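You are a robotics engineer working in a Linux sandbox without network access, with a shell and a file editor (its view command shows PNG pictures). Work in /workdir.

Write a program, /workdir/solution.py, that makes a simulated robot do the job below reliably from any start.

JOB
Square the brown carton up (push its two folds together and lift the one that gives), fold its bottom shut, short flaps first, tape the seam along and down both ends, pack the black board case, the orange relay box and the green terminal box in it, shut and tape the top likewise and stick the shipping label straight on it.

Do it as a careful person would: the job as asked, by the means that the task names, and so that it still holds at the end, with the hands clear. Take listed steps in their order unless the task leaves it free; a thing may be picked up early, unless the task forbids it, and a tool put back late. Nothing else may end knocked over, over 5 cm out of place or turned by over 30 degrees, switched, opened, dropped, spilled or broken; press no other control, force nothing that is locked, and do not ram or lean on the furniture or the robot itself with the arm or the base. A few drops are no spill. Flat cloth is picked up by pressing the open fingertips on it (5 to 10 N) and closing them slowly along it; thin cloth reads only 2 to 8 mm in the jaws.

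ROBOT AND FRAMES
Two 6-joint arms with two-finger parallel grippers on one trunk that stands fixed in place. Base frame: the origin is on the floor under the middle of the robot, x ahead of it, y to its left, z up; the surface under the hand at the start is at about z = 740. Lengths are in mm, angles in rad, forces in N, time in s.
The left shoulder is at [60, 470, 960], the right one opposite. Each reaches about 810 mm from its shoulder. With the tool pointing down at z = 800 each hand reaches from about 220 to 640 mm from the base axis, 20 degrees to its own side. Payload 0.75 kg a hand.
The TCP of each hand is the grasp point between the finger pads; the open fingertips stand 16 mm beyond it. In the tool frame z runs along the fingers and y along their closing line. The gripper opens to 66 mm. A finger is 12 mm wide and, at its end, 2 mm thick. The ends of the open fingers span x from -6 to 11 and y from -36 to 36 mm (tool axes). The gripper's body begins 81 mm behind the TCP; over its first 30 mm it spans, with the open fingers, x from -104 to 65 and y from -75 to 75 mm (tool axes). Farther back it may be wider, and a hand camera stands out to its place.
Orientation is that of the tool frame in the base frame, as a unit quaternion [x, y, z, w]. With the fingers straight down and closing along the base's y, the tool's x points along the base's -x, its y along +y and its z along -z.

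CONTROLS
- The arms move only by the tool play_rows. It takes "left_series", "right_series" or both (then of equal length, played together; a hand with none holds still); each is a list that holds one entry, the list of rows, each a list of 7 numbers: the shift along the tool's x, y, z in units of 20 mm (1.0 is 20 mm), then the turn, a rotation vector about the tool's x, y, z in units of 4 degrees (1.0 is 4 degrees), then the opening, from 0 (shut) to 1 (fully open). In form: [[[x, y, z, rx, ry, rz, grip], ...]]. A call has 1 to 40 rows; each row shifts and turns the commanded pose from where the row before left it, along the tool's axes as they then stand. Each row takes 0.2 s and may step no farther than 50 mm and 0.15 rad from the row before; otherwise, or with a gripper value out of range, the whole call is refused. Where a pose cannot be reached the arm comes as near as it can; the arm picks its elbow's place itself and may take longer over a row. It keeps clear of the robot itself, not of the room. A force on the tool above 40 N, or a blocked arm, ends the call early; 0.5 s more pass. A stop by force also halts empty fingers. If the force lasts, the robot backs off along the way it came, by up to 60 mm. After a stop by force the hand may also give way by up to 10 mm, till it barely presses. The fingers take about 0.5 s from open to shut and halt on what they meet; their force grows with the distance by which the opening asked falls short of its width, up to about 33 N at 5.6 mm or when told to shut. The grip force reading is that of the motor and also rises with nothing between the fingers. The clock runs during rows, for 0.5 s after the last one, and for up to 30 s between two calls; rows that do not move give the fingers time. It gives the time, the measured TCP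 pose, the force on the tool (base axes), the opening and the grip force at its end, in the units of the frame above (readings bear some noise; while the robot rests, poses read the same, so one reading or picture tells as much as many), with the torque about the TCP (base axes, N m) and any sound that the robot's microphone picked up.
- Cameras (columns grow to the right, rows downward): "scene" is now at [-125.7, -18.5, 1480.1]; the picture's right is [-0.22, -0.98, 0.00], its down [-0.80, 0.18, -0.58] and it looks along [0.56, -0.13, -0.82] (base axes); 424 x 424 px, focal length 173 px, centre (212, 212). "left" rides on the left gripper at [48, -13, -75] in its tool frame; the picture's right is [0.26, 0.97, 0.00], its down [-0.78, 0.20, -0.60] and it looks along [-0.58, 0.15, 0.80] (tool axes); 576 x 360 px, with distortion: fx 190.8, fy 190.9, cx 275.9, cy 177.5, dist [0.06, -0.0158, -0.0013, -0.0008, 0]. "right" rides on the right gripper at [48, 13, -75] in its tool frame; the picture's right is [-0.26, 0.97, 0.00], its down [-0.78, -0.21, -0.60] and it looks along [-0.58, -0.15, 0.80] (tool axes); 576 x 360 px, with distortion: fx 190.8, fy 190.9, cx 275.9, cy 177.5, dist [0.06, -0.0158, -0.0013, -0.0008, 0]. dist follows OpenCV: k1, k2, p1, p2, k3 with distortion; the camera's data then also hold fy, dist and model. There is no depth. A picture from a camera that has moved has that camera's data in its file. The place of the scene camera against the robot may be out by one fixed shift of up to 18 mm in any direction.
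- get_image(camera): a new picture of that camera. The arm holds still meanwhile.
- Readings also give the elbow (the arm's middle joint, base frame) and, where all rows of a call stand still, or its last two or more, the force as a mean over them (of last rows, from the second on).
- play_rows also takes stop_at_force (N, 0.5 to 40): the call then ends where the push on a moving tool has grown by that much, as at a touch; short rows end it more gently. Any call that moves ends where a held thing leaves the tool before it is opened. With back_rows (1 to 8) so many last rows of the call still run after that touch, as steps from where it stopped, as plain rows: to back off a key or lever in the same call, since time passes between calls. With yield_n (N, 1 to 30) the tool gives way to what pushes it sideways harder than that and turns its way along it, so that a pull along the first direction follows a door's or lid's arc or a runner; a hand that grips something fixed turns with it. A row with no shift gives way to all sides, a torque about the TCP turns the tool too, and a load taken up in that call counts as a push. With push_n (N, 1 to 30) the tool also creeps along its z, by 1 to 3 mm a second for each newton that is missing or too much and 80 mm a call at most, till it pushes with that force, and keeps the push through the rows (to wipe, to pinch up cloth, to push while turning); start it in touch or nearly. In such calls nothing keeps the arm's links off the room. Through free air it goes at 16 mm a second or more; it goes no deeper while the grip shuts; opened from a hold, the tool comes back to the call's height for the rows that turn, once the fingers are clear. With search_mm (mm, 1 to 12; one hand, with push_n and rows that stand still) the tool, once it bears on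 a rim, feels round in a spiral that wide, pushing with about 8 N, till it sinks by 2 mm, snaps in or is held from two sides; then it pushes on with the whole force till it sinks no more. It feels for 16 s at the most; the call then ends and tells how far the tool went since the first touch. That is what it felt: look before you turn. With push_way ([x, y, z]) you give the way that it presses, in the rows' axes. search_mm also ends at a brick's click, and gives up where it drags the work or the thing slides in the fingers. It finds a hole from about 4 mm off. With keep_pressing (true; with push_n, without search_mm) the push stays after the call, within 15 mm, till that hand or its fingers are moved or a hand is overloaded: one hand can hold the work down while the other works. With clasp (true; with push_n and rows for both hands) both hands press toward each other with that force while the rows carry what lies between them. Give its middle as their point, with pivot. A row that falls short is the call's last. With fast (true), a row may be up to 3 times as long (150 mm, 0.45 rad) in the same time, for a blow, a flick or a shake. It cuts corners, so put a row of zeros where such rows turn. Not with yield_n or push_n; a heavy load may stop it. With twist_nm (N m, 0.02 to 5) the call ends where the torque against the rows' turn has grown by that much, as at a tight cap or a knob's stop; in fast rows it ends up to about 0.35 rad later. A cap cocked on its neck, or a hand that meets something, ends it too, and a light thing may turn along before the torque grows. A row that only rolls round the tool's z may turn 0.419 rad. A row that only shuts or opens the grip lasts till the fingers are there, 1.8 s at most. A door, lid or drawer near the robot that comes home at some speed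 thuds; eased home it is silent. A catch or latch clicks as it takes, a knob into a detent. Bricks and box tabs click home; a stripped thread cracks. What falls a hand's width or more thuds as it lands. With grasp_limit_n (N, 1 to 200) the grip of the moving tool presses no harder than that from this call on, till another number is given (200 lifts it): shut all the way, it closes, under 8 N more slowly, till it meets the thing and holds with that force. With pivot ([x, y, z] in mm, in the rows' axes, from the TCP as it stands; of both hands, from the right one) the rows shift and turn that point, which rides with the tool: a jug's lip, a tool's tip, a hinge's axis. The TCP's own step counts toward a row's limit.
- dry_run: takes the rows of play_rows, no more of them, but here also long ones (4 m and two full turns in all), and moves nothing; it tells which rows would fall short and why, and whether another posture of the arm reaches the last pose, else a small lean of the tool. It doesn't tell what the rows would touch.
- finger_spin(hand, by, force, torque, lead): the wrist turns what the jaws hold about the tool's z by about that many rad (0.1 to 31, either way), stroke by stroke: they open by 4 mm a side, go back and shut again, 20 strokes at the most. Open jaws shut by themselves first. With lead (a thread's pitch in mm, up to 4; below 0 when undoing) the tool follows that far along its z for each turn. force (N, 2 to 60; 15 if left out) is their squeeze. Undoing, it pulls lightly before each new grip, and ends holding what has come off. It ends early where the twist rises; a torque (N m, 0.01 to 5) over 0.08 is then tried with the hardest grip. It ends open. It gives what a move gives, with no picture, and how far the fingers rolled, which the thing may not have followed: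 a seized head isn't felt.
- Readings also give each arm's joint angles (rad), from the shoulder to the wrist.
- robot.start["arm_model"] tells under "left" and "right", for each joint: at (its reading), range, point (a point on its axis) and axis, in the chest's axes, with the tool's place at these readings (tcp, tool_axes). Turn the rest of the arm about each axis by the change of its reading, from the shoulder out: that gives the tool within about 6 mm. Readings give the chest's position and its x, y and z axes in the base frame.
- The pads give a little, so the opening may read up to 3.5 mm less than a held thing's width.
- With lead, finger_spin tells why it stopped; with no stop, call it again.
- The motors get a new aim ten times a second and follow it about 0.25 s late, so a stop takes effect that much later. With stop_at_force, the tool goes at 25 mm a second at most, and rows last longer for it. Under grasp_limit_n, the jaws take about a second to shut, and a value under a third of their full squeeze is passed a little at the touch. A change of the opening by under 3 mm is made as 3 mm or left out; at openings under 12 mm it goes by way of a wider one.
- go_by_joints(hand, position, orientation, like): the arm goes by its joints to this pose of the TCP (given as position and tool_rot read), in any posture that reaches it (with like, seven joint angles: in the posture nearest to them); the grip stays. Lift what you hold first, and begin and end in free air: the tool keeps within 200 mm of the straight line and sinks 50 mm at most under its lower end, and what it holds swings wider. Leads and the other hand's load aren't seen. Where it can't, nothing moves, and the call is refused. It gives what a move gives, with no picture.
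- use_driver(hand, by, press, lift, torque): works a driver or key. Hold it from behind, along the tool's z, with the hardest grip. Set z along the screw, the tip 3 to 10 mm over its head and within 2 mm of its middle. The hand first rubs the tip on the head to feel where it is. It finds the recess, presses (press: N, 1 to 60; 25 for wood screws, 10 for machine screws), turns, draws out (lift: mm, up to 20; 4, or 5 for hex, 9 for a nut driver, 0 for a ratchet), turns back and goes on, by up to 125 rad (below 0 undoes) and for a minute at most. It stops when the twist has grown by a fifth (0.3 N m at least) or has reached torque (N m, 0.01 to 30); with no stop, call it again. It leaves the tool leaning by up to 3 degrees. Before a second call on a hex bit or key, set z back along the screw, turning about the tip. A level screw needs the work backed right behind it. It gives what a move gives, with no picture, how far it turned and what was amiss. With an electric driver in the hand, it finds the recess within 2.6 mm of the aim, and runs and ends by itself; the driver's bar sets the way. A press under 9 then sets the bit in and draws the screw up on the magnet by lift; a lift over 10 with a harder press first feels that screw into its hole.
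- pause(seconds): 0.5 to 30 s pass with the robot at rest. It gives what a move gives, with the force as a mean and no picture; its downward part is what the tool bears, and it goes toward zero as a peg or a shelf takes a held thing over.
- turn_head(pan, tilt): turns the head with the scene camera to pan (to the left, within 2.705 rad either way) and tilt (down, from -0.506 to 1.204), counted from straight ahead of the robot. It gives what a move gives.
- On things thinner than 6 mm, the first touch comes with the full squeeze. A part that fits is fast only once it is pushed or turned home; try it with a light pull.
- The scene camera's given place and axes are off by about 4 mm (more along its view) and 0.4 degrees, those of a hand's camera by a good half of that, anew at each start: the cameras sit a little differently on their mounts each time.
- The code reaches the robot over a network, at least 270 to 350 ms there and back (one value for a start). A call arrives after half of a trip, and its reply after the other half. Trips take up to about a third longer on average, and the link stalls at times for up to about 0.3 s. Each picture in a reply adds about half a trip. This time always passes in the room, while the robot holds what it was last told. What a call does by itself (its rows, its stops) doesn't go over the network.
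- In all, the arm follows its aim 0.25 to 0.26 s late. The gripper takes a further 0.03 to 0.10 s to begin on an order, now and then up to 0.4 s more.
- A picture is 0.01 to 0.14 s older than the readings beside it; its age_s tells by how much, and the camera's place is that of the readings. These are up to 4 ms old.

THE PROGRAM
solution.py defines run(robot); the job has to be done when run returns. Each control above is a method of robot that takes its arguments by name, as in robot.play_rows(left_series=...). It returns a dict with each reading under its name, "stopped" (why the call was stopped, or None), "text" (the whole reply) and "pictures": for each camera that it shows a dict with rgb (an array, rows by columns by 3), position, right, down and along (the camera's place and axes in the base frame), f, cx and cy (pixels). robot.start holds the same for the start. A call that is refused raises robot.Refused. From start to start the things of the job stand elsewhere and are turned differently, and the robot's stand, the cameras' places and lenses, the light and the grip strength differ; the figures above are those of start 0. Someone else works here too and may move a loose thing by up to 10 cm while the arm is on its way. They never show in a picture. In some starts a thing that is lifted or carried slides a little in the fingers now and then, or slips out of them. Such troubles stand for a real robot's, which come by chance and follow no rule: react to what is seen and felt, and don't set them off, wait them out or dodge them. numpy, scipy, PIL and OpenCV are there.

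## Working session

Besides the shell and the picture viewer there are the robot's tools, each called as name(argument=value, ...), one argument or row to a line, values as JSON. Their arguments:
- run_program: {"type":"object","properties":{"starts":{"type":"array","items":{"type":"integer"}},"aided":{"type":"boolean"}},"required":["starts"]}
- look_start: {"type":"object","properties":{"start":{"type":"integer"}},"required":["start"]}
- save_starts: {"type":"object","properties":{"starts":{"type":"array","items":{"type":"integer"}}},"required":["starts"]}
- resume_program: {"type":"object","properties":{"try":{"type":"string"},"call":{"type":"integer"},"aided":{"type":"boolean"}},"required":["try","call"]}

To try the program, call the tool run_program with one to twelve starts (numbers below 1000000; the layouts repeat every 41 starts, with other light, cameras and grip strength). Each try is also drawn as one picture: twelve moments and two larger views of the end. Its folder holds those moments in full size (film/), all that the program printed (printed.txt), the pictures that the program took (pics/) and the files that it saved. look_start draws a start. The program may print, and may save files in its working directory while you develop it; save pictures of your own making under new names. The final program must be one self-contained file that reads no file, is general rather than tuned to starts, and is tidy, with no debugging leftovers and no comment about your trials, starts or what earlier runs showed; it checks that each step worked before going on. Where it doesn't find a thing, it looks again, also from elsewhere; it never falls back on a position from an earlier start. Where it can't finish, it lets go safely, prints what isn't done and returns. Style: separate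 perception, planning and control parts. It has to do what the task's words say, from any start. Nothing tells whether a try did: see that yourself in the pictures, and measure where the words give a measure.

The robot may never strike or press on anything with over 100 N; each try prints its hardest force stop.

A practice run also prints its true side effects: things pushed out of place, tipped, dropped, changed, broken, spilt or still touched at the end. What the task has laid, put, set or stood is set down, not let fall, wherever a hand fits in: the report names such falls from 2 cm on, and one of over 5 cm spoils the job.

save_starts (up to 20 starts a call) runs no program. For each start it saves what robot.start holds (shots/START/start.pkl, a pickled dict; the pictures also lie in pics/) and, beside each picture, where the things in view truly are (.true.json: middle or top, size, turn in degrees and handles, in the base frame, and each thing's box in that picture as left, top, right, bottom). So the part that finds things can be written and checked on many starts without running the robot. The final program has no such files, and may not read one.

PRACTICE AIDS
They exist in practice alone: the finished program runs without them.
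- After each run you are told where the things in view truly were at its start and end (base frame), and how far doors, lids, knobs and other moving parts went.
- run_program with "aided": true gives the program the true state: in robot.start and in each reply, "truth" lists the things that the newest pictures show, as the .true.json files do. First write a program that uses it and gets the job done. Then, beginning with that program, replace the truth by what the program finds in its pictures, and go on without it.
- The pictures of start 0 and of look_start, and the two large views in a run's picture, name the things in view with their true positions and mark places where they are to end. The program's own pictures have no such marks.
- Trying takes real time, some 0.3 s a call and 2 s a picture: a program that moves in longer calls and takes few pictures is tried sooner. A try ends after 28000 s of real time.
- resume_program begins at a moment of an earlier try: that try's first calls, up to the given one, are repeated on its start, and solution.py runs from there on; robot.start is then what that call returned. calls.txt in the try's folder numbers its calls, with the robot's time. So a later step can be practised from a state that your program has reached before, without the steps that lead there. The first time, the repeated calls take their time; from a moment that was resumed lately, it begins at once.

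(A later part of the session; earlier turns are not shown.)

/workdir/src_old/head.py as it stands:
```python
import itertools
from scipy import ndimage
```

```bash
cd /workdir && ls && ls src src_old exp v && wc -l src/*.py && cat src/ORDER && cat mk && cat src/head.py src/geo.py
```

```text
__pycache__
cal
exp
lg
lgg
mk
pics
runs
shots
solution.py
src
src_old
start0
v
exp:
cal.py
e1.py
e10.py
e11.py
e12.py
e13.py
e14.py
e15.py
e16.py
e17.py
e18.py
e19.py
e2.py
e20.py
e21.py
e22.py
e23.py
e24.py
e25.py
e26.py
e27.py
e28.py
e29.py
e3.py
e30.py
e31.py
e32.py
e33.py
e34.py
e4.py
e5.py
e6.py
e7.py
e8.py
e9.py
gun.py
lab.py
p1.py
pack.py
sq.py
turn.py

src:
ORDER
base0.py
body.py
carton.py
control.py
dev.py
geo.py
head.py
moves.py
plan.py
replay.py
see.py
things.py
vision.py

src_old:
ORDER
base0.py
carton.py
control.py
dev.py
geo.py
head.py
plan.py
replay.py
see.py
vision.py

v:
a.png
a1.py
a2.py
a3.py
a4.py
a5.py
a6.py
audit.py
b.png
c2.py
c3.py
c4.py
c5.py
cal_016_start17.pkl
cal_016_start34.pkl
calls.py
cam.py
dry.py
fit0.py
fit1.py
kin_fit.py
lay.py
lay2.py
lib.py
mont.py
parts17.pkl
parts34.pkl
show.py
t10.py
t11.py
t12.py
t13.py
t14.py
t15.py
t4.py
t5.py
t6.py
t7.py
t8.py
t9.py
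top.py
track.py
track2.py
track3.py
truth.py
zoom.py
   45 src/base0.py
   31 src/body.py
   60 src/carton.py
  199 src/control.py
  121 src/dev.py
  155 src/geo.py
    3 src/head.py
  403 src/moves.py
  200 src/plan.py
   29 src/replay.py
  138 src/see.py
   55 src/things.py
  219 src/vision.py
 1658 total
geo head carton things body vision see
#!/bin/bash
# mk exp.py [run call]
cd /workdir; (for f in $(cat src/ORDER) replay dev; do cat src/$f.py; echo; echo; done; cat "$1"; echo; echo "_run=run"; if [ -n "$2" ]; then echo "def run(robot): _run(Replay(robot,'$2',$3))"; else echo "def run(robot): _run(Replay(robot))"; fi) > solution.py; python3 -m py_compile solution.py; date +%T
import copy
import dataclasses
import itertools
import numpy as np
import cv2
from scipy.spatial.transform import Rotation

# ---------------------------------------------------------------- geometry
X, Y, Z = np.eye(3)
HANDS = ("left", "right")


def vec(*v):
    return np.array(v, float)


def unit(v):
    v = np.asarray(v, float)
    return v / np.linalg.norm(v)


def rot(axis, degrees):
    return Rotation.from_rotvec(unit(axis) * np.radians(degrees)).as_matrix()


def rotvec(R):
    return Rotation.from_matrix(R).as_rotvec()


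def from_rotvec(v):
    return Rotation.from_rotvec(v).as_matrix()


def axes(z, x=None, y=None):
    """Right-handed axes with the given z, and x (or y) as near as can be to the one given."""
    z = unit(z)
    if x is not None:
        x = unit(x - z * (x @ z))
        y = np.cross(z, x)
    else:
        y = unit(y - z * (y @ z))
        x = np.cross(y, z)
    return np.column_stack([x, y, z])


class Pose:
    """A place and an orientation; a @ b chains two, a @ points carries points."""

    def __init__(self, p=(0, 0, 0), R=np.eye(3)):
        self.p, self.R = np.array(p, float), np.array(R, float)

    def __matmul__(self, other):
        if isinstance(other, Pose):
            return Pose(self.p + self.R @ other.p, self.R @ other.R)
        return np.asarray(other, float) @ self.R.T + self.p

    def inv(self):
        return Pose(-self.R.T @ self.p, self.R.T)

    def shifted(self, d):
        return Pose(self.p + d, self.R)

    def backed(self, mm):
        return Pose(self.p - mm * self.R[:, 2], self.R)

    def turned(self, R, about):
        return Pose(about + R @ (self.p - about), R @ self.R)

    def toward(self, other, t):
        return Pose(self.p + t * (other.p - self.p), self.R @ from_rotvec(t * rotvec(self.R.T @ other.R)))

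    def gap(self, other):
        """Distance (mm) and angle (degrees) to another pose."""
        return np.linalg.norm(other.p - self.p), np.degrees(np.linalg.norm(rotvec(self.R.T @ other.R)))


def wrap(degrees, period=360):
    return (degrees + period / 2) % period - period / 2


# ---------------------------------------------------------------- arm kinematics
SHOULDER = {"left": vec(60, 470, 960), "right": vec(60, -470, 960)}
SENSE = {"left": -1, "right": 1}
ELBOW_OFFSET, UPPER_ARM, FOREARM, HAND_LENGTH = 59.55, 300.0, 300.0, 199.7
JOINT_LOW = vec(-3.054, -1.815, 0.035, -3.054, -1.833, -3.054)
JOINT_HIGH = vec(3.054, 1.222, 3.107, 3.054, 2.199, 3.054)


def _rz(a):
    c, s = np.cos(a), np.sin(a)
    return np.array([[c, -s, 0], [s, c, 0], [0, 0, 1]])


def _ry(a):
    c, s = np.cos(a), np.sin(a)
    return np.array([[c, 0, s], [0, 1, 0], [-s, 0, c]])


def arm_chain(hand, q):
    """Elbow, wrist and tool pose at the six joint angles q."""
    s = SENSE[hand]
    R = _rz(s * q[0]) @ _ry(q[1])
    elbow = SHOULDER[hand] + R @ vec(ELBOW_OFFSET, 0, UPPER_ARM)
    R = R @ _ry(q[2])
    wrist = elbow + FOREARM * R[:, 2]
    R = R @ _rz(s * q[3]) @ _ry(q[4]) @ _rz(s * q[5])
    return elbow, wrist, Pose(wrist + HAND_LENGTH * R[:, 2], R)


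def tool_pose(hand, q):
    return arm_chain(hand, q)[2]


def joint_torques(hand, q, forces):
    """The torques (N m) that forces (last joint affected, point, vector) put on the joints."""
    s, shoulder = SENSE[hand], SHOULDER[hand]
    elbow, wrist, tool = arm_chain(hand, q)
    across, along = _rz(s * q[0])[:, 1], unit(wrist - elbow)
    pitch = from_rotvec(along * s * q[3]) @ across
    spins = np.array([s * Z, across, across, s * along, pitch, s * tool.R[:, 2]])
    points = np.array([shoulder, shoulder, elbow, wrist, wrist, wrist])
    return sum(1e-3 * (np.cross(at - points, force) * spins).sum(1) * (np.arange(6) <= last) for last, at, force in forces)


def weight_torques(hand, q):
    """The torques that the arm's own weight puts on its joints."""
    elbow, wrist, tool = arm_chain(hand, q)
    return joint_torques(hand, q, [(1, 0.33 * SHOULDER[hand] + 0.67 * elbow, -7.75 * Z),
                                   (2, 0.38 * elbow + 0.62 * wrist, -7.16 * Z), (4, tool @ vec(-13, 0, -89), -8.44 * Z)])


def solve_arm(hand, pose, near=None):
    """Elbow-up joint angles for a tool pose, the wrist as near as can be to `near`; None if too far."""
    s = SENSE[hand]
    w = pose.p - HAND_LENGTH * pose.R[:, 2] - SHOULDER[hand]
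    upper, bend = np.hypot(ELBOW_OFFSET, UPPER_ARM), np.arctan2(ELBOW_OFFSET, UPPER_ARM)
    c = (w @ w - upper ** 2 - FOREARM ** 2) / (2 * upper * FOREARM)
    if abs(c) > 1:
        return None
    knee = np.arccos(c)
    swing = np.arctan2(w[1], w[0])
    lift = np.arctan2(np.hypot(w[0], w[1]), w[2]) - np.arctan2(FOREARM * np.sin(knee), upper + FOREARM * c)
    M = (_rz(swing) @ _ry(lift + knee)).T @ pose.R
    a, b, g = np.arctan2(M[1, 2], M[0, 2]), np.arccos(np.clip(M[2, 2], -1, 1)), np.arctan2(M[2, 1], -M[2, 0])
    near = vec(0, 0, 0, 0, 1, 0) if near is None else near
    options = []
    for wrist in ((a, b, g), (a + np.pi, -b, g + np.pi)):
        q = vec(s * swing, lift - bend, knee + bend, s * wrist[0], wrist[1], s * wrist[2])
        q[[3, 5]] = near[[3, 5]] + wrap(q[[3, 5]] - near[[3, 5]], 2 * np.pi)
        options.append(q)
    return min(options, key=lambda q: np.abs(q - near)[3:].sum())


def joint_room(q):
    """How far (rad) the nearest joint is from its end, or the elbow from being stretched."""
    if q is None:
        return -1.0
    return min((q - JOINT_LOW).min(), (JOINT_HIGH - q).min(), q[2] - 0.3)
```

```bash
cd /workdir && cat src/carton.py src/things.py src/body.py
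```

```text
# ---------------------------------------------------------------- models: the carton
BENCH = 740.0                                  # height of the bench top
LENGTH, WIDTH, HEIGHT, BOARD, FLAP = 220.0, 150.0, 96.0, 3.2, 76.0
SUNK = 3.6                                     # a short flap's crease lies that much below a long flap's
FRONT, RIGHT, BACK, LEFT = range(4)
LYING, BOTTOM_UP, UPRIGHT = 0.0, HEIGHT / 2 + FLAP, (HEIGHT + BOARD) / 2       # standing, its middle is that high
OPEN_FLAPS, SHUT_FLAPS = (0.0,) * 4, (90.0,) * 4
WALL_AXES = np.column_stack([-X, Z, Y])


def resting(x, y, turn):
    return Pose((x, y, BENCH), rot(Z, turn))


def place_of(pose):
    """x, y and turn of a pose."""
    return vec(*pose.p[:2], np.degrees(np.arctan2(pose.R[1, 0], pose.R[0, 0])))


@dataclasses.dataclass
class Carton:
    """The carton. Its pose lies in its middle: x to the right wall, y to the back wall, z to the upper flaps.

    Lying, it rests on its front wall, whose middle is the place, and its bottom flaps are the upper ones.
    angle is that of the front left corner. A flap's angle is 0 when open and 90 when shut."""
    place: np.ndarray
    stance: float = LYING
    angle: float = 2.0
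    upper: tuple = OPEN_FLAPS

    def __post_init__(self):
        self.pose = resting(*self.place) @ Pose(self.stance * Z)
        if self.stance == LYING:
            self.pose = self.pose @ Pose(BOARD * Z, rot(X, 90)) @ Pose(WIDTH / 2 * rot(Z, self.angle)[:, 0])
        self.top = self.pose @ Pose(UPRIGHT * Z)

    def but(self, **changes):
        return dataclasses.replace(self, **changes)

    def wall(self, side):
        """The middle of a wall: x along its creases, y to its upper flap, z inward."""
        middle = WIDTH / 2 * rot(Z, self.angle)[:, 0] if side in (FRONT, BACK) else LENGTH / 2 * X
        heading = 180 * (side // 2) + self.angle * (side % 2)
        return self.pose @ Pose(middle if side in (RIGHT, BACK) else -middle, rot(Z, heading) @ WALL_AXES) @ Pose(-BOARD / 2 * Z)

    def flap(self, side, fold, end=1):
        """The middle of the crease of an upper flap (end 1) or a lower one (-1), with the wall's axes folded along."""
        return self.wall(side) @ Pose(end * (HEIGHT / 2 - SUNK * (side % 2)) * Y, rot(X, end * fold))

    def blocks(self):
        """The twelve panels: wall, upper flap and lower flap of each side."""
        blocks = []
        for side, span in enumerate((LENGTH, WIDTH) * 2):
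            blocks.append((self.wall(side), vec(span / 2, HEIGHT / 2 - SUNK * (side % 2), BOARD / 2)))
            for end, fold in ((1, self.upper[side]), (-1, 90 * (self.stance == UPRIGHT))):
                blocks.append((self.flap(side, fold, end) @ Pose(end * FLAP / 2 * Y), vec(span / 2 - 3, FLAP / 2, BOARD / 2)))
        return blocks

    def painted(self):
        return {"card": self.blocks()}
# ---------------------------------------------------------------- models: the other things
def block(low, high):
    """A block is the pose of its middle and half its size."""
    low, high = np.array(low, float), np.array(high, float)
    return Pose((low + high) / 2), (high - low) / 2


def disc(x, y, radius, low, high, count):
    """Blocks that together make an upright cylinder."""
    half = vec(radius, radius * np.tan(np.pi / 2 / count), (high - low) / 2)
    return [(Pose((x, y, (low + high) / 2), rot(Z, 180 * k / count)), half) for k in range(count)]


def placed(pose, blocks):
    return [(pose @ place, half) for place, half in blocks]


def lattice(*ranges):
    return np.array(list(itertools.product(*(np.linspace(*r) for r in ranges))))


def points_on(blocks, spacing=40):
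    return np.vstack([pose @ lattice(*((-h, h, int(2 * h / spacing) + 2) for h in half)) for pose, half in blocks])


class Shape:
    """A rigid thing: a few blocks that hold it, and its blocks by their paint. Its origin lies on the bench when it rests."""

    def __init__(self, name, period, hull, **parts):
        self.name, self.period, self.hull, self.parts = name, period, hull, parts
        self.size = np.ptp(points_on(hull), axis=0)

    def painted(self, pose):
        return {paint: placed(pose, blocks) for paint, blocks in self.parts.items()}


def small_box(name, paint, *size):
    half = vec(*size) / 2
    body = [(Pose(half[2] * Z), half)]
    return Shape(name, 180, body, **{paint: body}, print=[(Pose(size[2] * Z), half * vec(0.86, 0.78, 0))])


BOXES = (small_box("black board case", "black", 120, 54, 26), small_box("orange relay box", "orange", 82, 50, 34),
         small_box("green terminal box", "green", 72, 46, 30))
LABEL = Shape("shipping label", 180, [block((-57, -38, 0), (57, 38, 0))], white=[block((-57, -38, 0), (57, 38, 0))])
LABEL_ON_FEEDER = Pose((-27, 0, 74.5))         # x runs from the label's free end into the feeder
FEEDER = Shape("label feeder", 360, [block((-59, -60, 0), (59, 60, 75)), block((-86, -38, 70), (-59, 38, 75))],
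               black=[block((-51, -59, 0), (56, 59, 72))], white=placed(LABEL_ON_FEEDER, LABEL.hull))
GUN = Shape("tape gun", 360, [block((-152, -28, 12), (-20, -5, 45)), block((-35, -45, 0), (93, 64, 56)),
                              block((93, -63, 0), (154, 10, 56))],
            steel=[block((-35, -36, 0), (110, -15, 3)), block((95, -63, 0), (154, -30, 3))],
            tape=disc(39.4, 10.6, 53, 4.5, 53.5, 12), hub=disc(39.4, 10.6, 35, 54, 55, 4), roller=disc(141, -50, 13, 4.5, 53.5, 2),
            blue=[(Pose((-85, -16.4, 28.5)), vec(65, 11, 16) - cut) for cut in ((1, 3, 0), (1, 0, 3))])
ROLLER = vec(141, -50, 29)                     # the middle of the gun's roller
GUN_GRIP = Pose((-55, -17, 20), axes(-Z, x=X))  # the tool's pose on the gun
# ---------------------------------------------------------------- models: the robot's body
OPEN = 66.0                                    # the gripper's widest opening
FINGER_POINTS = np.vstack([lattice((-back, fore, 2), (0, thick, 2), (z, z, 1)) for z, back, fore, thick in
                           ((16, 4, 8, 2), (-4, 11, 15, 8), (-24, 18, 22, 14), (-45, 25, 30, 20), (-68, 25, 28, 24))])
PALM_POINTS = np.vstack([lattice((-20, 20, 2), (-75, 75, 7), (-81, -105, 2)),        # the fingers' rail
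                         lattice((45, 68, 2), (-28, 28, 3), (-72, -95, 2)),          # the camera
                         lattice((-104, -40, 3), (-25, 25, 2), (-90, -150, 3)),      # the bracket behind
                         lattice((-32, 32, 2), (-32, 32, 2), (-130, -220, 4))])      # the wrist
HAND_BLOCKS = [block((-20, -75, -105), (68, 75, -78)), block((-104, -32, -225), (32, 32, -90))]
CAMERA = {hand: Pose((48, 13 * s, -75), axes(vec(-0.58, -0.15 * s, 0.8), x=vec(-0.26 * s, 0.97, 0)))
          for hand, s in SENSE.items()}


def hand_points(opening):
    """Points on the hand's skin, in the tool frame."""
    finger = FINGER_POINTS + opening / 2 * Y
    return np.vstack([PALM_POINTS, finger, finger * vec(1, -1, 1)])


def finger_blocks(tool, opening):
    return [(tool @ Pose((2, side * (opening / 2 + thick / 2), z)), vec(wide, thick / 2 + 1, long)) for side in (-1, 1)
            for z, long, wide, thick in ((6, 11, 12, 8), (-17, 12, 19, 16), (-55, 26, 27, 28))]


def arm_blocks(hand, q, opening):
    """Blocks that hold a whole arm."""
    elbow, wrist, tool = arm_chain(hand, q)
    blocks = finger_blocks(tool, opening) + [(tool @ pose, half) for pose, half in HAND_BLOCKS]
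    for a, b in ((SHOULDER[hand], elbow), (elbow, wrist)):
        blocks.append((Pose((a + b) / 2, axes(b - a, x=vec(0.6, 0.7, 0.1))), vec(38, 38, np.linalg.norm(b - a) / 2 + 20)))
    return blocks
```

```bash
cd /workdir && cat src/vision.py src/see.py
```

```text
# ---------------------------------------------------------------- perception: cameras, outlines and patterns
# For each paint: its colour; the mix of channels that is high on it; the least of that inside and the most outside;
# and how bright what lies outside has to be for an edge to count.
PAINTS = {"card": ((150, 120, 80), (1, 0, -1), 15, 8, 60), "orange": ((190, 105, 30), (1, 0, -2), 25, 25, 45),
          "green": ((35, 125, 60), (-1, 2, -1), 45, 45, 45), "blue": ((30, 80, 140), (0, -2, 2), 36, 38, 0),
          "tape": ((190, 115, 35), (1, 0, -1), 50, 80, 0),
          "black": ((30, 32, 36), (-0.3, -0.4, -0.3), -70, -50, 0), "white": ((225, 225, 215), (0.3, 0.3, 0.4), 130, 200, 0),
          "print": ((205, 205, 185),), "hub": ((50, 95, 150),), "steel": ((90, 95, 100),), "roller": ((90, 60, 25),),
          "bench": ((125, 150, 162),)}
CORNERS = np.array(list(itertools.product((-1, 1), repeat=3)))
OPPONENTS = np.array([(0.25, 0.25, 0.25), (0.8, 0, -0.8), (-0.5, 1, -0.5)], np.float32).T


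class View:
    """A picture and the camera that took it; hidden are blocks that may stand in its way."""

    def __init__(self, picture, mount=Pose(), arm=None, hidden=()):
        self.rgb = cv2.GaussianBlur(np.asarray(picture["rgb"], np.float32), (0, 0), 0.7)
        self.focal = vec(picture["f"], picture.get("fy", picture["f"]))
        self.centre = vec(picture["cx"], picture["cy"])
        self.dist = np.array(picture.get("dist", np.zeros(5)), float)
        self.given = Pose(picture["position"], axes(picture["along"], x=np.array(picture["right"], float)))
        self.camera, self.pose, self.hidden = "scene", self.given @ mount, list(hidden)
        if arm is not None:
            self.camera, self.q_read = arm.hand, arm.q_read
            self.on_tool = tool_pose(arm.hand, arm.q_read).inv() @ self.given
            self.pose = self.calibrated(arm.zero, mount)

    def coarse(self):
        """The view at half its size, in which the soft edges of what is near the lens are sharp."""
        view = copy.copy(self)
        view.rgb, view.focal, view.centre = cv2.pyrDown(self.rgb), self.focal / 2, self.centre / 2
        return view

    def calibrated(self, zero, mount):
        if self.camera == "scene":
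            return self.given @ mount
        return tool_pose(self.camera, self.q_read + zero) @ self.on_tool @ mount

    def project(self, points, pose=None):
        pose = pose or self.pose
        c = (points - pose.p) @ pose.R
        depth = np.maximum(c[..., 2], 1e-3)
        x, y = c[..., 0] / depth, c[..., 1] / depth
        k1, k2, p1, p2, k3 = self.dist
        r2 = np.minimum(x * x + y * y, 4.2)
        gain = 1 + r2 * (k1 + r2 * (k2 + r2 * k3))
        bent = np.stack([x * gain + 2 * p1 * x * y + p2 * (r2 + 2 * x * x),
                         y * gain + p1 * (r2 + 2 * y * y) + 2 * p2 * x * y], -1)
        return np.clip(self.centre + self.focal * bent, -1e4, 1e4)

    def sample(self, uv):
        """The colours at rows of pixels; black outside the picture."""
        uv = uv.astype(np.float32)
        return cv2.remap(self.rgb, uv[..., 0], uv[..., 1], cv2.INTER_LINEAR)

    def colours(self, points):
        """The colours at these points, and which of them can be seen."""
        rgb = self.sample(self.project(points)[None])[0]
        return rgb, (rgb.max(1) > 35) & ~self.hides(points)

    def hides(self, points):
        return rays_hit(self.hidden, self.pose.p, points.reshape(-1, 3), 1).reshape(points.shape[:-1])

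    def from_above(self, height, low, high, scale):
        """The picture as a map of the bench, right for what lies at that height; and each cell's place."""
        x, y = np.meshgrid(np.arange(low[0], high[0], scale), np.arange(low[1], high[1], scale), indexing="ij")
        places = np.stack([x, y, np.full_like(x, height)], -1)
        return self.sample(self.project(places)), places


def rays_hit(blocks, eye, points, limit=np.inf):
    """Whether the rays from the eye through the points meet a block (pose, half size); limit 1 is at the point."""
    hit = np.zeros(len(points), bool)
    for pose, half in blocks:
        origin, way = (eye - pose.p) @ pose.R, (points - eye) @ pose.R
        way[np.abs(way) < 1e-9] = 1e-9
        a, b = (-half - 1e-3 - origin) / way, (half + 1e-3 - origin) / way
        enter, leave = np.maximum.reduce(list(np.minimum(a, b).T)), np.minimum.reduce(list(np.maximum(a, b).T))
        hit |= (enter < leave) & (enter < limit) & (leave > 0)
    return hit


class Outline:
    """Points on the outline of the blocks of one paint as an eye sees it, each tied to its block."""

    def __init__(self, painted, paint, eye, hidden, spacing):
        self.paint, blocks, found = paint, painted[paint], [np.zeros((0, 14))]
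        for index, (pose, half) in enumerate(blocks):
            origin = (eye - pose.p) @ pose.R
            for a, side_b, side_c in itertools.product(range(3), (-1, 1), (-1, 1)):
                b, c = (a + 1) % 3, (a + 2) % 3
                sees_b, sees_c = side_b * origin[b] > half[b], side_c * origin[c] > half[c]
                if half[a] < spacing / 2 or sees_b == sees_c:
                    continue
                count = int(2 * half[a] / spacing)
                local = np.zeros((count, 3))
                local[:, a] = half[a] * ((2 * np.arange(count) + 1) / count - 1)
                local[:, b], local[:, c] = side_b * half[b], side_c * half[c]
                out = np.cross(np.eye(3)[a], local - origin)
                out *= (np.sign(side_b * out[:, b] + side_c * out[:, c]) / np.linalg.norm(out, axis=1))[:, None]
                shown = c if sees_b else b
                rim = 2 * half[shown] * np.abs(out[:, shown]) * (half[shown] < 2)
                found.append(np.column_stack([np.full(count, index), local, pose @ local, out @ pose.R.T,
                                              np.tile(pose.R[:, a], (count, 1)), rim]))
        found = np.vstack(found)
        points, out = found[:, 4:7], found[:, 7:10]
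        distance = np.linalg.norm(points - eye, axis=1)[:, None]
        before = hidden + [item for other in painted if other != paint for item in painted[other]]
        found = found[~(rays_hit(blocks, eye, points + 0.3 * out) | rays_hit(blocks, eye, points + 0.02 * distance * out)
                        | rays_hit(before, eye, points, 0.97))]
        self.index, self.local, self.points = found[:, 0].astype(int), found[:, 1:4], found[:, 4:7]
        self.out, self.along = found[:, 7:10], found[:, 10:13]
        self.rim = found[:, 13]                # how broad a board's cut edge shows beside the point

    def moved(self, painted):
        blocks = painted[self.paint]
        R, p = np.array([pose.R for pose, _ in blocks]), np.array([pose.p for pose, _ in blocks])
        return np.einsum("nij,nj->ni", R[self.index], self.local) + p[self.index]


def find_edges(view, pose, outline, reach):
    """Near each outline point, the place where its paint ends: pixels, normals, which were found and which in view."""
    _, mix, inside, outside, lit = PAINTS[outline.paint]
    uv = view.project(outline.points, pose)
    tangent = view.project(outline.points + 0.5 * outline.along, pose) - uv
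    normal = tangent[:, ::-1] * vec(-1, 1) / (np.linalg.norm(tangent, axis=1)[:, None] + 1e-9)
    normal *= np.sign(((view.project(outline.points + 0.5 * outline.out, pose) - uv) * normal).sum(1))[:, None]
    steps = np.arange(-reach - 3, reach + 3.01, 0.5)
    line = uv[:, None] + normal[:, None] * steps[None, :, None]
    rgb = view.sample(line)
    framed = ((line > 1) & (line < vec(*view.rgb.shape[1::-1]) - 2)).all(2)
    ink, value = np.where(framed, rgb @ vec(*mix), np.nan), rgb.mean(2)
    fall = np.nan_to_num(ink[:, :-4] - ink[:, 4:], nan=-1)
    fall[:, :4] = fall[:, -4:] = -1
    n, i = np.arange(len(uv)), np.clip(fall.argmax(1), 1, fall.shape[1] - 4)
    before, peak, after = fall[n, i - 1], fall[n, i], fall[n, i + 1]
    offset = steps[i + 2] + 0.25 * (before - after) / np.minimum(before - 2 * peak + after, -1e-6)
    inner, outer = np.maximum(i - 3, 0), i + 7
    in_view = framed[:, len(steps) // 2] & ((outline.points - pose.p) @ pose.R[:, 2] > 20)
    found = (in_view & (peak > 12) & (before > 0) & (after > 0) & (ink[n, inner] > inside) & (ink[n, outer] < outside)
             & (value[n, outer] >= lit))
    return uv + normal * offset[:, None], normal, found, in_view


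def fit_outline(views, model, guess, spread, reaches=(12, 8, 5, 3), cameras=None, spacing=6.0):
    """Fit model(parameters) -> painted blocks to the edges in the views; spread is how far each may be off the guess.

    Gives the parameters and, for each view, how many outline points agree and how many are in view."""
    cameras = cameras or (lambda _: [view.pose for view in views])
    guess, spread, x = np.array(guess, float), np.array(spread, float), np.zeros(len(guess))
    for reach in reaches:
        painted, matches = model(guess + x * spread), []
        for number, (view, pose) in enumerate(zip(views, cameras(guess + x * spread))):
            for paint in (paint for paint in painted if len(PAINTS[paint]) > 1):
                outline = Outline(painted, paint, pose.p, view.hidden, spacing)
                if len(outline.points):
                    pixels = reach if view.camera != "scene" else max(2, reach / 3)
                    uv, normal, found, in_view = find_edges(view, pose, outline, pixels)
                    blur = view.focal[0] * outline.rim / np.linalg.norm(outline.points - pose.p, axis=1)
                    matches.append((number, outline, uv, normal, found / (1 + 2 * blur), in_view))

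        def misses(x):
            painted, poses = model(guess + x * spread), cameras(guess + x * spread)
            return [((views[number].project(outline.moved(painted), poses[number]) - uv) * normal).sum(1) * weight
                    for number, outline, uv, normal, weight, _ in matches] + [np.zeros(1)]

        scale = reach / 6
        for _ in range(3):
            miss = np.concatenate(misses(x))
            slopes = np.column_stack([np.concatenate(misses(x + 1e-3 * e)) - miss for e in np.eye(len(x))]) / 1e-3
            trust = 1 / (1 + (miss / scale) ** 2) / (1 + scale) ** 2
            information = slopes.T @ (trust[:, None] * slopes) + np.eye(len(x))
            x = x - np.linalg.solve(information, slopes.T @ (trust * miss) + x)
    counts = np.zeros((len(views), 2), int)
    for miss, (number, *_, weight, in_view) in zip(misses(x), matches):
        counts[number] += ((np.abs(miss) < 1.5 * weight) & (weight > 0)).sum(), in_view.sum()
    return guess + x * spread, counts


def draw_pattern(painted, eye, centre, scale):
    """The blocks as a map at the centre's height shows them to the eye, on a strip of bench; and where that is drawn."""
    spots = {paint: [eye[:2] + ((corners - eye) * ((centre[2] - eye[2]) / (corners[:, 2:] - eye[2])))[:, :2] - centre[:2]
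                     for pose, half in blocks for corners in [pose @ (CORNERS * half)]] for paint, blocks in painted.items()}
    half = (np.abs(np.vstack(sum(spots.values(), []))).max(0) / scale).astype(int) + 5
    canvas = np.zeros((*(3 * (2 * half + 1)), 4), np.float32)
    canvas[..., :3] = PAINTS["bench"][0]
    for paint, hulls in spots.items():
        for spot in hulls:
            cells = np.round(16 * (3 * (spot / scale + half) + 1))[:, ::-1].astype(np.int32)
            cv2.fillConvexPoly(canvas, cv2.convexHull(cells), (*PAINTS[paint][0], 1), shift=4)
    canvas = cv2.GaussianBlur(cv2.resize(canvas, None, fx=1 / 3, fy=1 / 3, interpolation=cv2.INTER_AREA), (0, 0), 4 / scale)
    return canvas[..., :3] @ OPPONENTS, cv2.dilate(np.float32(canvas[..., 3] > 0.3), np.ones((7, 7))), half


def match_pattern(view, model, height, middle, spread, turns, scale):
    """The place, within spread of the middle, and the turn at which model(x, y, turn) is likest to the view; and how like."""
    patterns = [draw_pattern(model(*middle, turn), view.pose.p, vec(*middle, height), scale) for turn in turns]
    border = np.max([half for *_, half in patterns], axis=0)
    cells = border + np.ceil(spread / scale).astype(int)
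    image, places = view.from_above(height, middle - scale * cells, middle + scale * (cells + 0.5), scale)
    image[view.hides(places) | (image.max(2) == 0)] = PAINTS["bench"][0]
    image = image @ OPPONENTS
    best = (None, -1.0)
    for turn, (pattern, mask, half) in zip(turns, patterns):
        (top, left), (bottom, right) = border - half, image.shape[:2] - border + half
        likeness = cv2.matchTemplate(image[top:bottom, left:right], pattern, cv2.TM_CCOEFF_NORMED, mask=mask)
        likeness[~(np.abs(likeness) <= 1)] = 0
        _, peak, _, (column, row) = cv2.minMaxLoc(likeness)
        if peak > best[1]:
            best = (np.r_[middle + scale * (vec(row, column) - cells + border), turn], peak)
    return best


def search(view, model, height, middle, spread, turns):
    """Where the view shows model(x, y, turn), within spread of the middle, and how like it that is (1 at the most)."""
    place, _ = match_pattern(view, model, height, middle, spread, turns, 5.0)
    place, _ = match_pattern(view, model, height, place[:2], vec(24, 24), place[2] + np.arange(-12, 13, 4), 3.0)
    return match_pattern(view, model, height, place[:2], vec(6, 6), place[2] + np.arange(-4, 4.1, 1), 2.0)
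# ---------------------------------------------------------------- perception: the things on the bench
ZERO_SPREAD = np.radians(vec(2, 2, 2, 4, 3, 3))
MOUNT_SPREAD = vec(2.3, 2.3, 4, 0.25, 0.25, 0.25)
HEAD_SPREAD = vec(11, 11, 12, 0.4, 0.4, 0.4)
WHOLE_BENCH = vec(470, -200), vec(260, 620)    # its middle and half its size
NEARBY = vec(130, 130)


def small_pose(x):
    return Pose(x[:3], from_rotvec(np.radians(x[3:])))


def agreement(counts, least=20):
    """The share of an outline that the views bear out."""
    agree, in_view = counts.sum(0)
    return agree / max(in_view, least)


def calibrate(views, carton):
    """From views of the flat carton: each camera's joint zeros and mount, the carton, and how well each view agrees."""
    def parts(p):
        return {"left": (p[3:9], small_pose(p[9:15])), "right": (p[15:21], small_pose(p[21:27])), "scene": (None, small_pose(p[27:]))}

    def cameras(p):
        found = parts(p)
        return [view.calibrated(*found[view.camera]) for view in views]

    spread = np.r_[15, 15, 3, ZERO_SPREAD, MOUNT_SPREAD, ZERO_SPREAD, MOUNT_SPREAD, HEAD_SPREAD]
    p, counts = fit_outline(views, lambda p: carton.but(place=p[:3]).painted(), np.r_[carton.place, np.zeros(30)], spread,
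                            (36, 28, 20, 14, 10, 6, 4, 3), cameras)
    for view, pose in zip(views, cameras(p)):
        view.pose = pose
    return parts(p), carton.but(place=p[:3]), counts[:, 0] / np.maximum(counts[:, 1], 30)


def other_way_round(flat):
    return flat.but(place=np.r_[(resting(*flat.place) @ (WIDTH * X))[:2], wrap(flat.place[2] + 180)])


def slot_darkness(views, flat):
    """How much darker than the card the views are where the flat carton's slots ought to be."""
    slot = lattice((WIDTH - LENGTH / 2, 0, 1), (60, 115, 12), (12, 0, 1))
    slots, ratios = np.vstack([slot, slot * vec(1, -1, 1)]), [1.0]
    for view in views:
        rgb, seen = zip(*(view.colours(resting(*flat.place) @ (slots + offset * X)) for offset in (-16, 16, -3, -1, 1, 3)))
        value = np.mean(rgb, axis=2)
        ratios += list((value[2:].min(0) / (value[:2].min(0) + 1))[seen[0] & seen[1]])
    return 1 - np.median(ratios)


def search_carton(view, carton, middle, spread, turns):
    place, likeness = search(view, lambda *p: carton.but(place=p).painted(), carton.pose.p[2], middle, spread, turns)
    return carton.but(place=place), likeness


def fit_carton(views, carton, give=5.0):
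    """The carton as the views show it near where it is thought to be, its corner within give degrees; and their agreement."""
    def changed(p):
        return carton.but(place=p[:3], angle=p[3], upper=tuple(p[4:]))

    flaps = np.where((np.array(carton.upper) > 80) | (carton.stance == LYING), 0.1, 6)
    p, counts = fit_outline(views, lambda p: changed(p).painted(), np.r_[carton.place, carton.angle, carton.upper],
                            np.r_[12, 12, 4, give, flaps], (30, 20, 12, 7, 4, 3))
    return changed(p), agreement(counts, 60)


def search_thing(view, shape, middle, spread):
    place, likeness = search(view, lambda *p: shape.painted(resting(*p)), BENCH + 0.8 * shape.size[2], middle, spread,
                             np.arange(0, shape.period, 12.0))
    return resting(*place), likeness


def fit_thing(views, shape, pose):
    """A thing that lies level, as the views show it near that pose; and their agreement."""
    p, counts = fit_outline(views, lambda p: shape.painted(pose @ Pose((*p[:2], 0), rot(Z, p[2]))), np.zeros(3), vec(5, 5, 4),
                            (20, 14, 9, 6, 4, 3), spacing=4.0)
    return pose @ Pose((*p[:2], 0), rot(Z, p[2])), agreement(counts)


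def fit_gun_grip(views, tool, grip):
    """The tool's pose on the gun that it holds; the gun mostly pivots about the closing line. And the views' agreement."""
    last = grip.inv() @ GUN_GRIP
    guess = np.r_[last.p, np.degrees(rotvec(last.R))] * vec(1, 0, 1, 0, 1, 0)
    p, counts = fit_outline(views, lambda p: GUN.painted(tool @ small_pose(p) @ GUN_GRIP.inv()), guess, vec(5, 1, 4, 2, 7, 1),
                            (24, 16, 10, 6, 4, 3), spacing=4.0)
    return GUN_GRIP @ small_pose(p).inv(), agreement(counts)


def share_of(views, points, paint):
    """The share of those points in sight that have the colour of tape, of card or of print; NaN if few are in sight."""
    rgb, seen = (np.concatenate(part) for part in zip(*(view.colours(points) for view in views)))
    blueness = (rgb[seen, 2] + 1) / (rgb[seen, 0] + 1)
    low, high = {"tape": (0, 0.36), "card": (0.3, 0.75), "print": (0.75, 1.12)}[paint]
    return np.mean((blueness > low) & (blueness < high)) if seen.sum() > len(points) / 4 else np.nan


def tape_spots(carton):
    """Points that the tape has to cover: on the seam, on the left end and on the right end."""
    down = lattice((LENGTH / 2 + BOARD, 0, 1), (-8, 8, 3), (-42, -14, 6))
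    return [carton.top @ points for points in (lattice((-100, 100, 21), (-8, 8, 3), (0, 0, 1)), down * vec(-1, 1, 1), down)]


class BenchMap:
    """Where the bench top is free, but for the things that hide it, and the leaflet that stands at its back."""
    LOW, HIGH, CELL = vec(150, -950), vec(900, 500), 5.0

    def __init__(self, view):
        rgb, places = view.from_above(BENCH, self.LOW, self.HIGH, self.CELL)
        value = rgb.sum(2) + 1
        tint = (rgb[..., 2] - rgb[..., 0]) / value
        covered = rays_hit([(pose, half + 14) for pose, half in view.hidden], view.pose.p, places.reshape(-1, 3)).reshape(tint.shape)
        x, y = places[..., 0], places[..., 1]
        middle = ~covered & (np.abs(x - 450) < 130) & (np.abs(y + 250) < 420) & (tint > 0.03)
        bare = (np.abs(tint - np.median(tint[middle])) < 0.042) & (value > 0.5 * np.median(value[middle]))
        other = cv2.morphologyEx(np.uint8(~bare & ~covered), cv2.MORPH_OPEN, np.ones((4, 4)))
        self.room = self.CELL * cv2.distanceTransform(1 - other, cv2.DIST_L2, 3)
        back = (cv2.morphologyEx(other, cv2.MORPH_OPEN, np.ones((9, 15))) > 0) & (x > 520) & (y > -480) & (y < 60)
        foot = x[back].min() if back.any() else self.HIGH[0]
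        side = y[back & (x < foot + 70)].max() if back.any() else 0
        self.leaflet = Pose((foot, side - 230, BENCH), rot(Y, 27)) @ Pose((100, 0, 120)), vec(100, 230, 180)

    def free(self, points):
        """How far each point is from the bench's edges and from unknown things."""
        cells = np.clip((points[..., :2] - self.LOW) / self.CELL, 0, vec(*self.room.shape) - 1).astype(int)
        return self.room[cells[..., 0], cells[..., 1]]


class World:
    """What is known of the bench: the carton, the things that rest on it and the things in the hands."""

    def __init__(self):
        self.carton, self.map = None, None
        self.places = {}                       # a shape's pose
        self.loads = {}                        # for a hand: a shape and the tool's pose on it

    def blocks(self, *without):
        blocks = [] if self.carton is None or Carton in without else self.carton.blocks()
        return blocks + [item for shape, pose in self.places.items() if shape not in without for item in placed(pose, shape.hull)]
```

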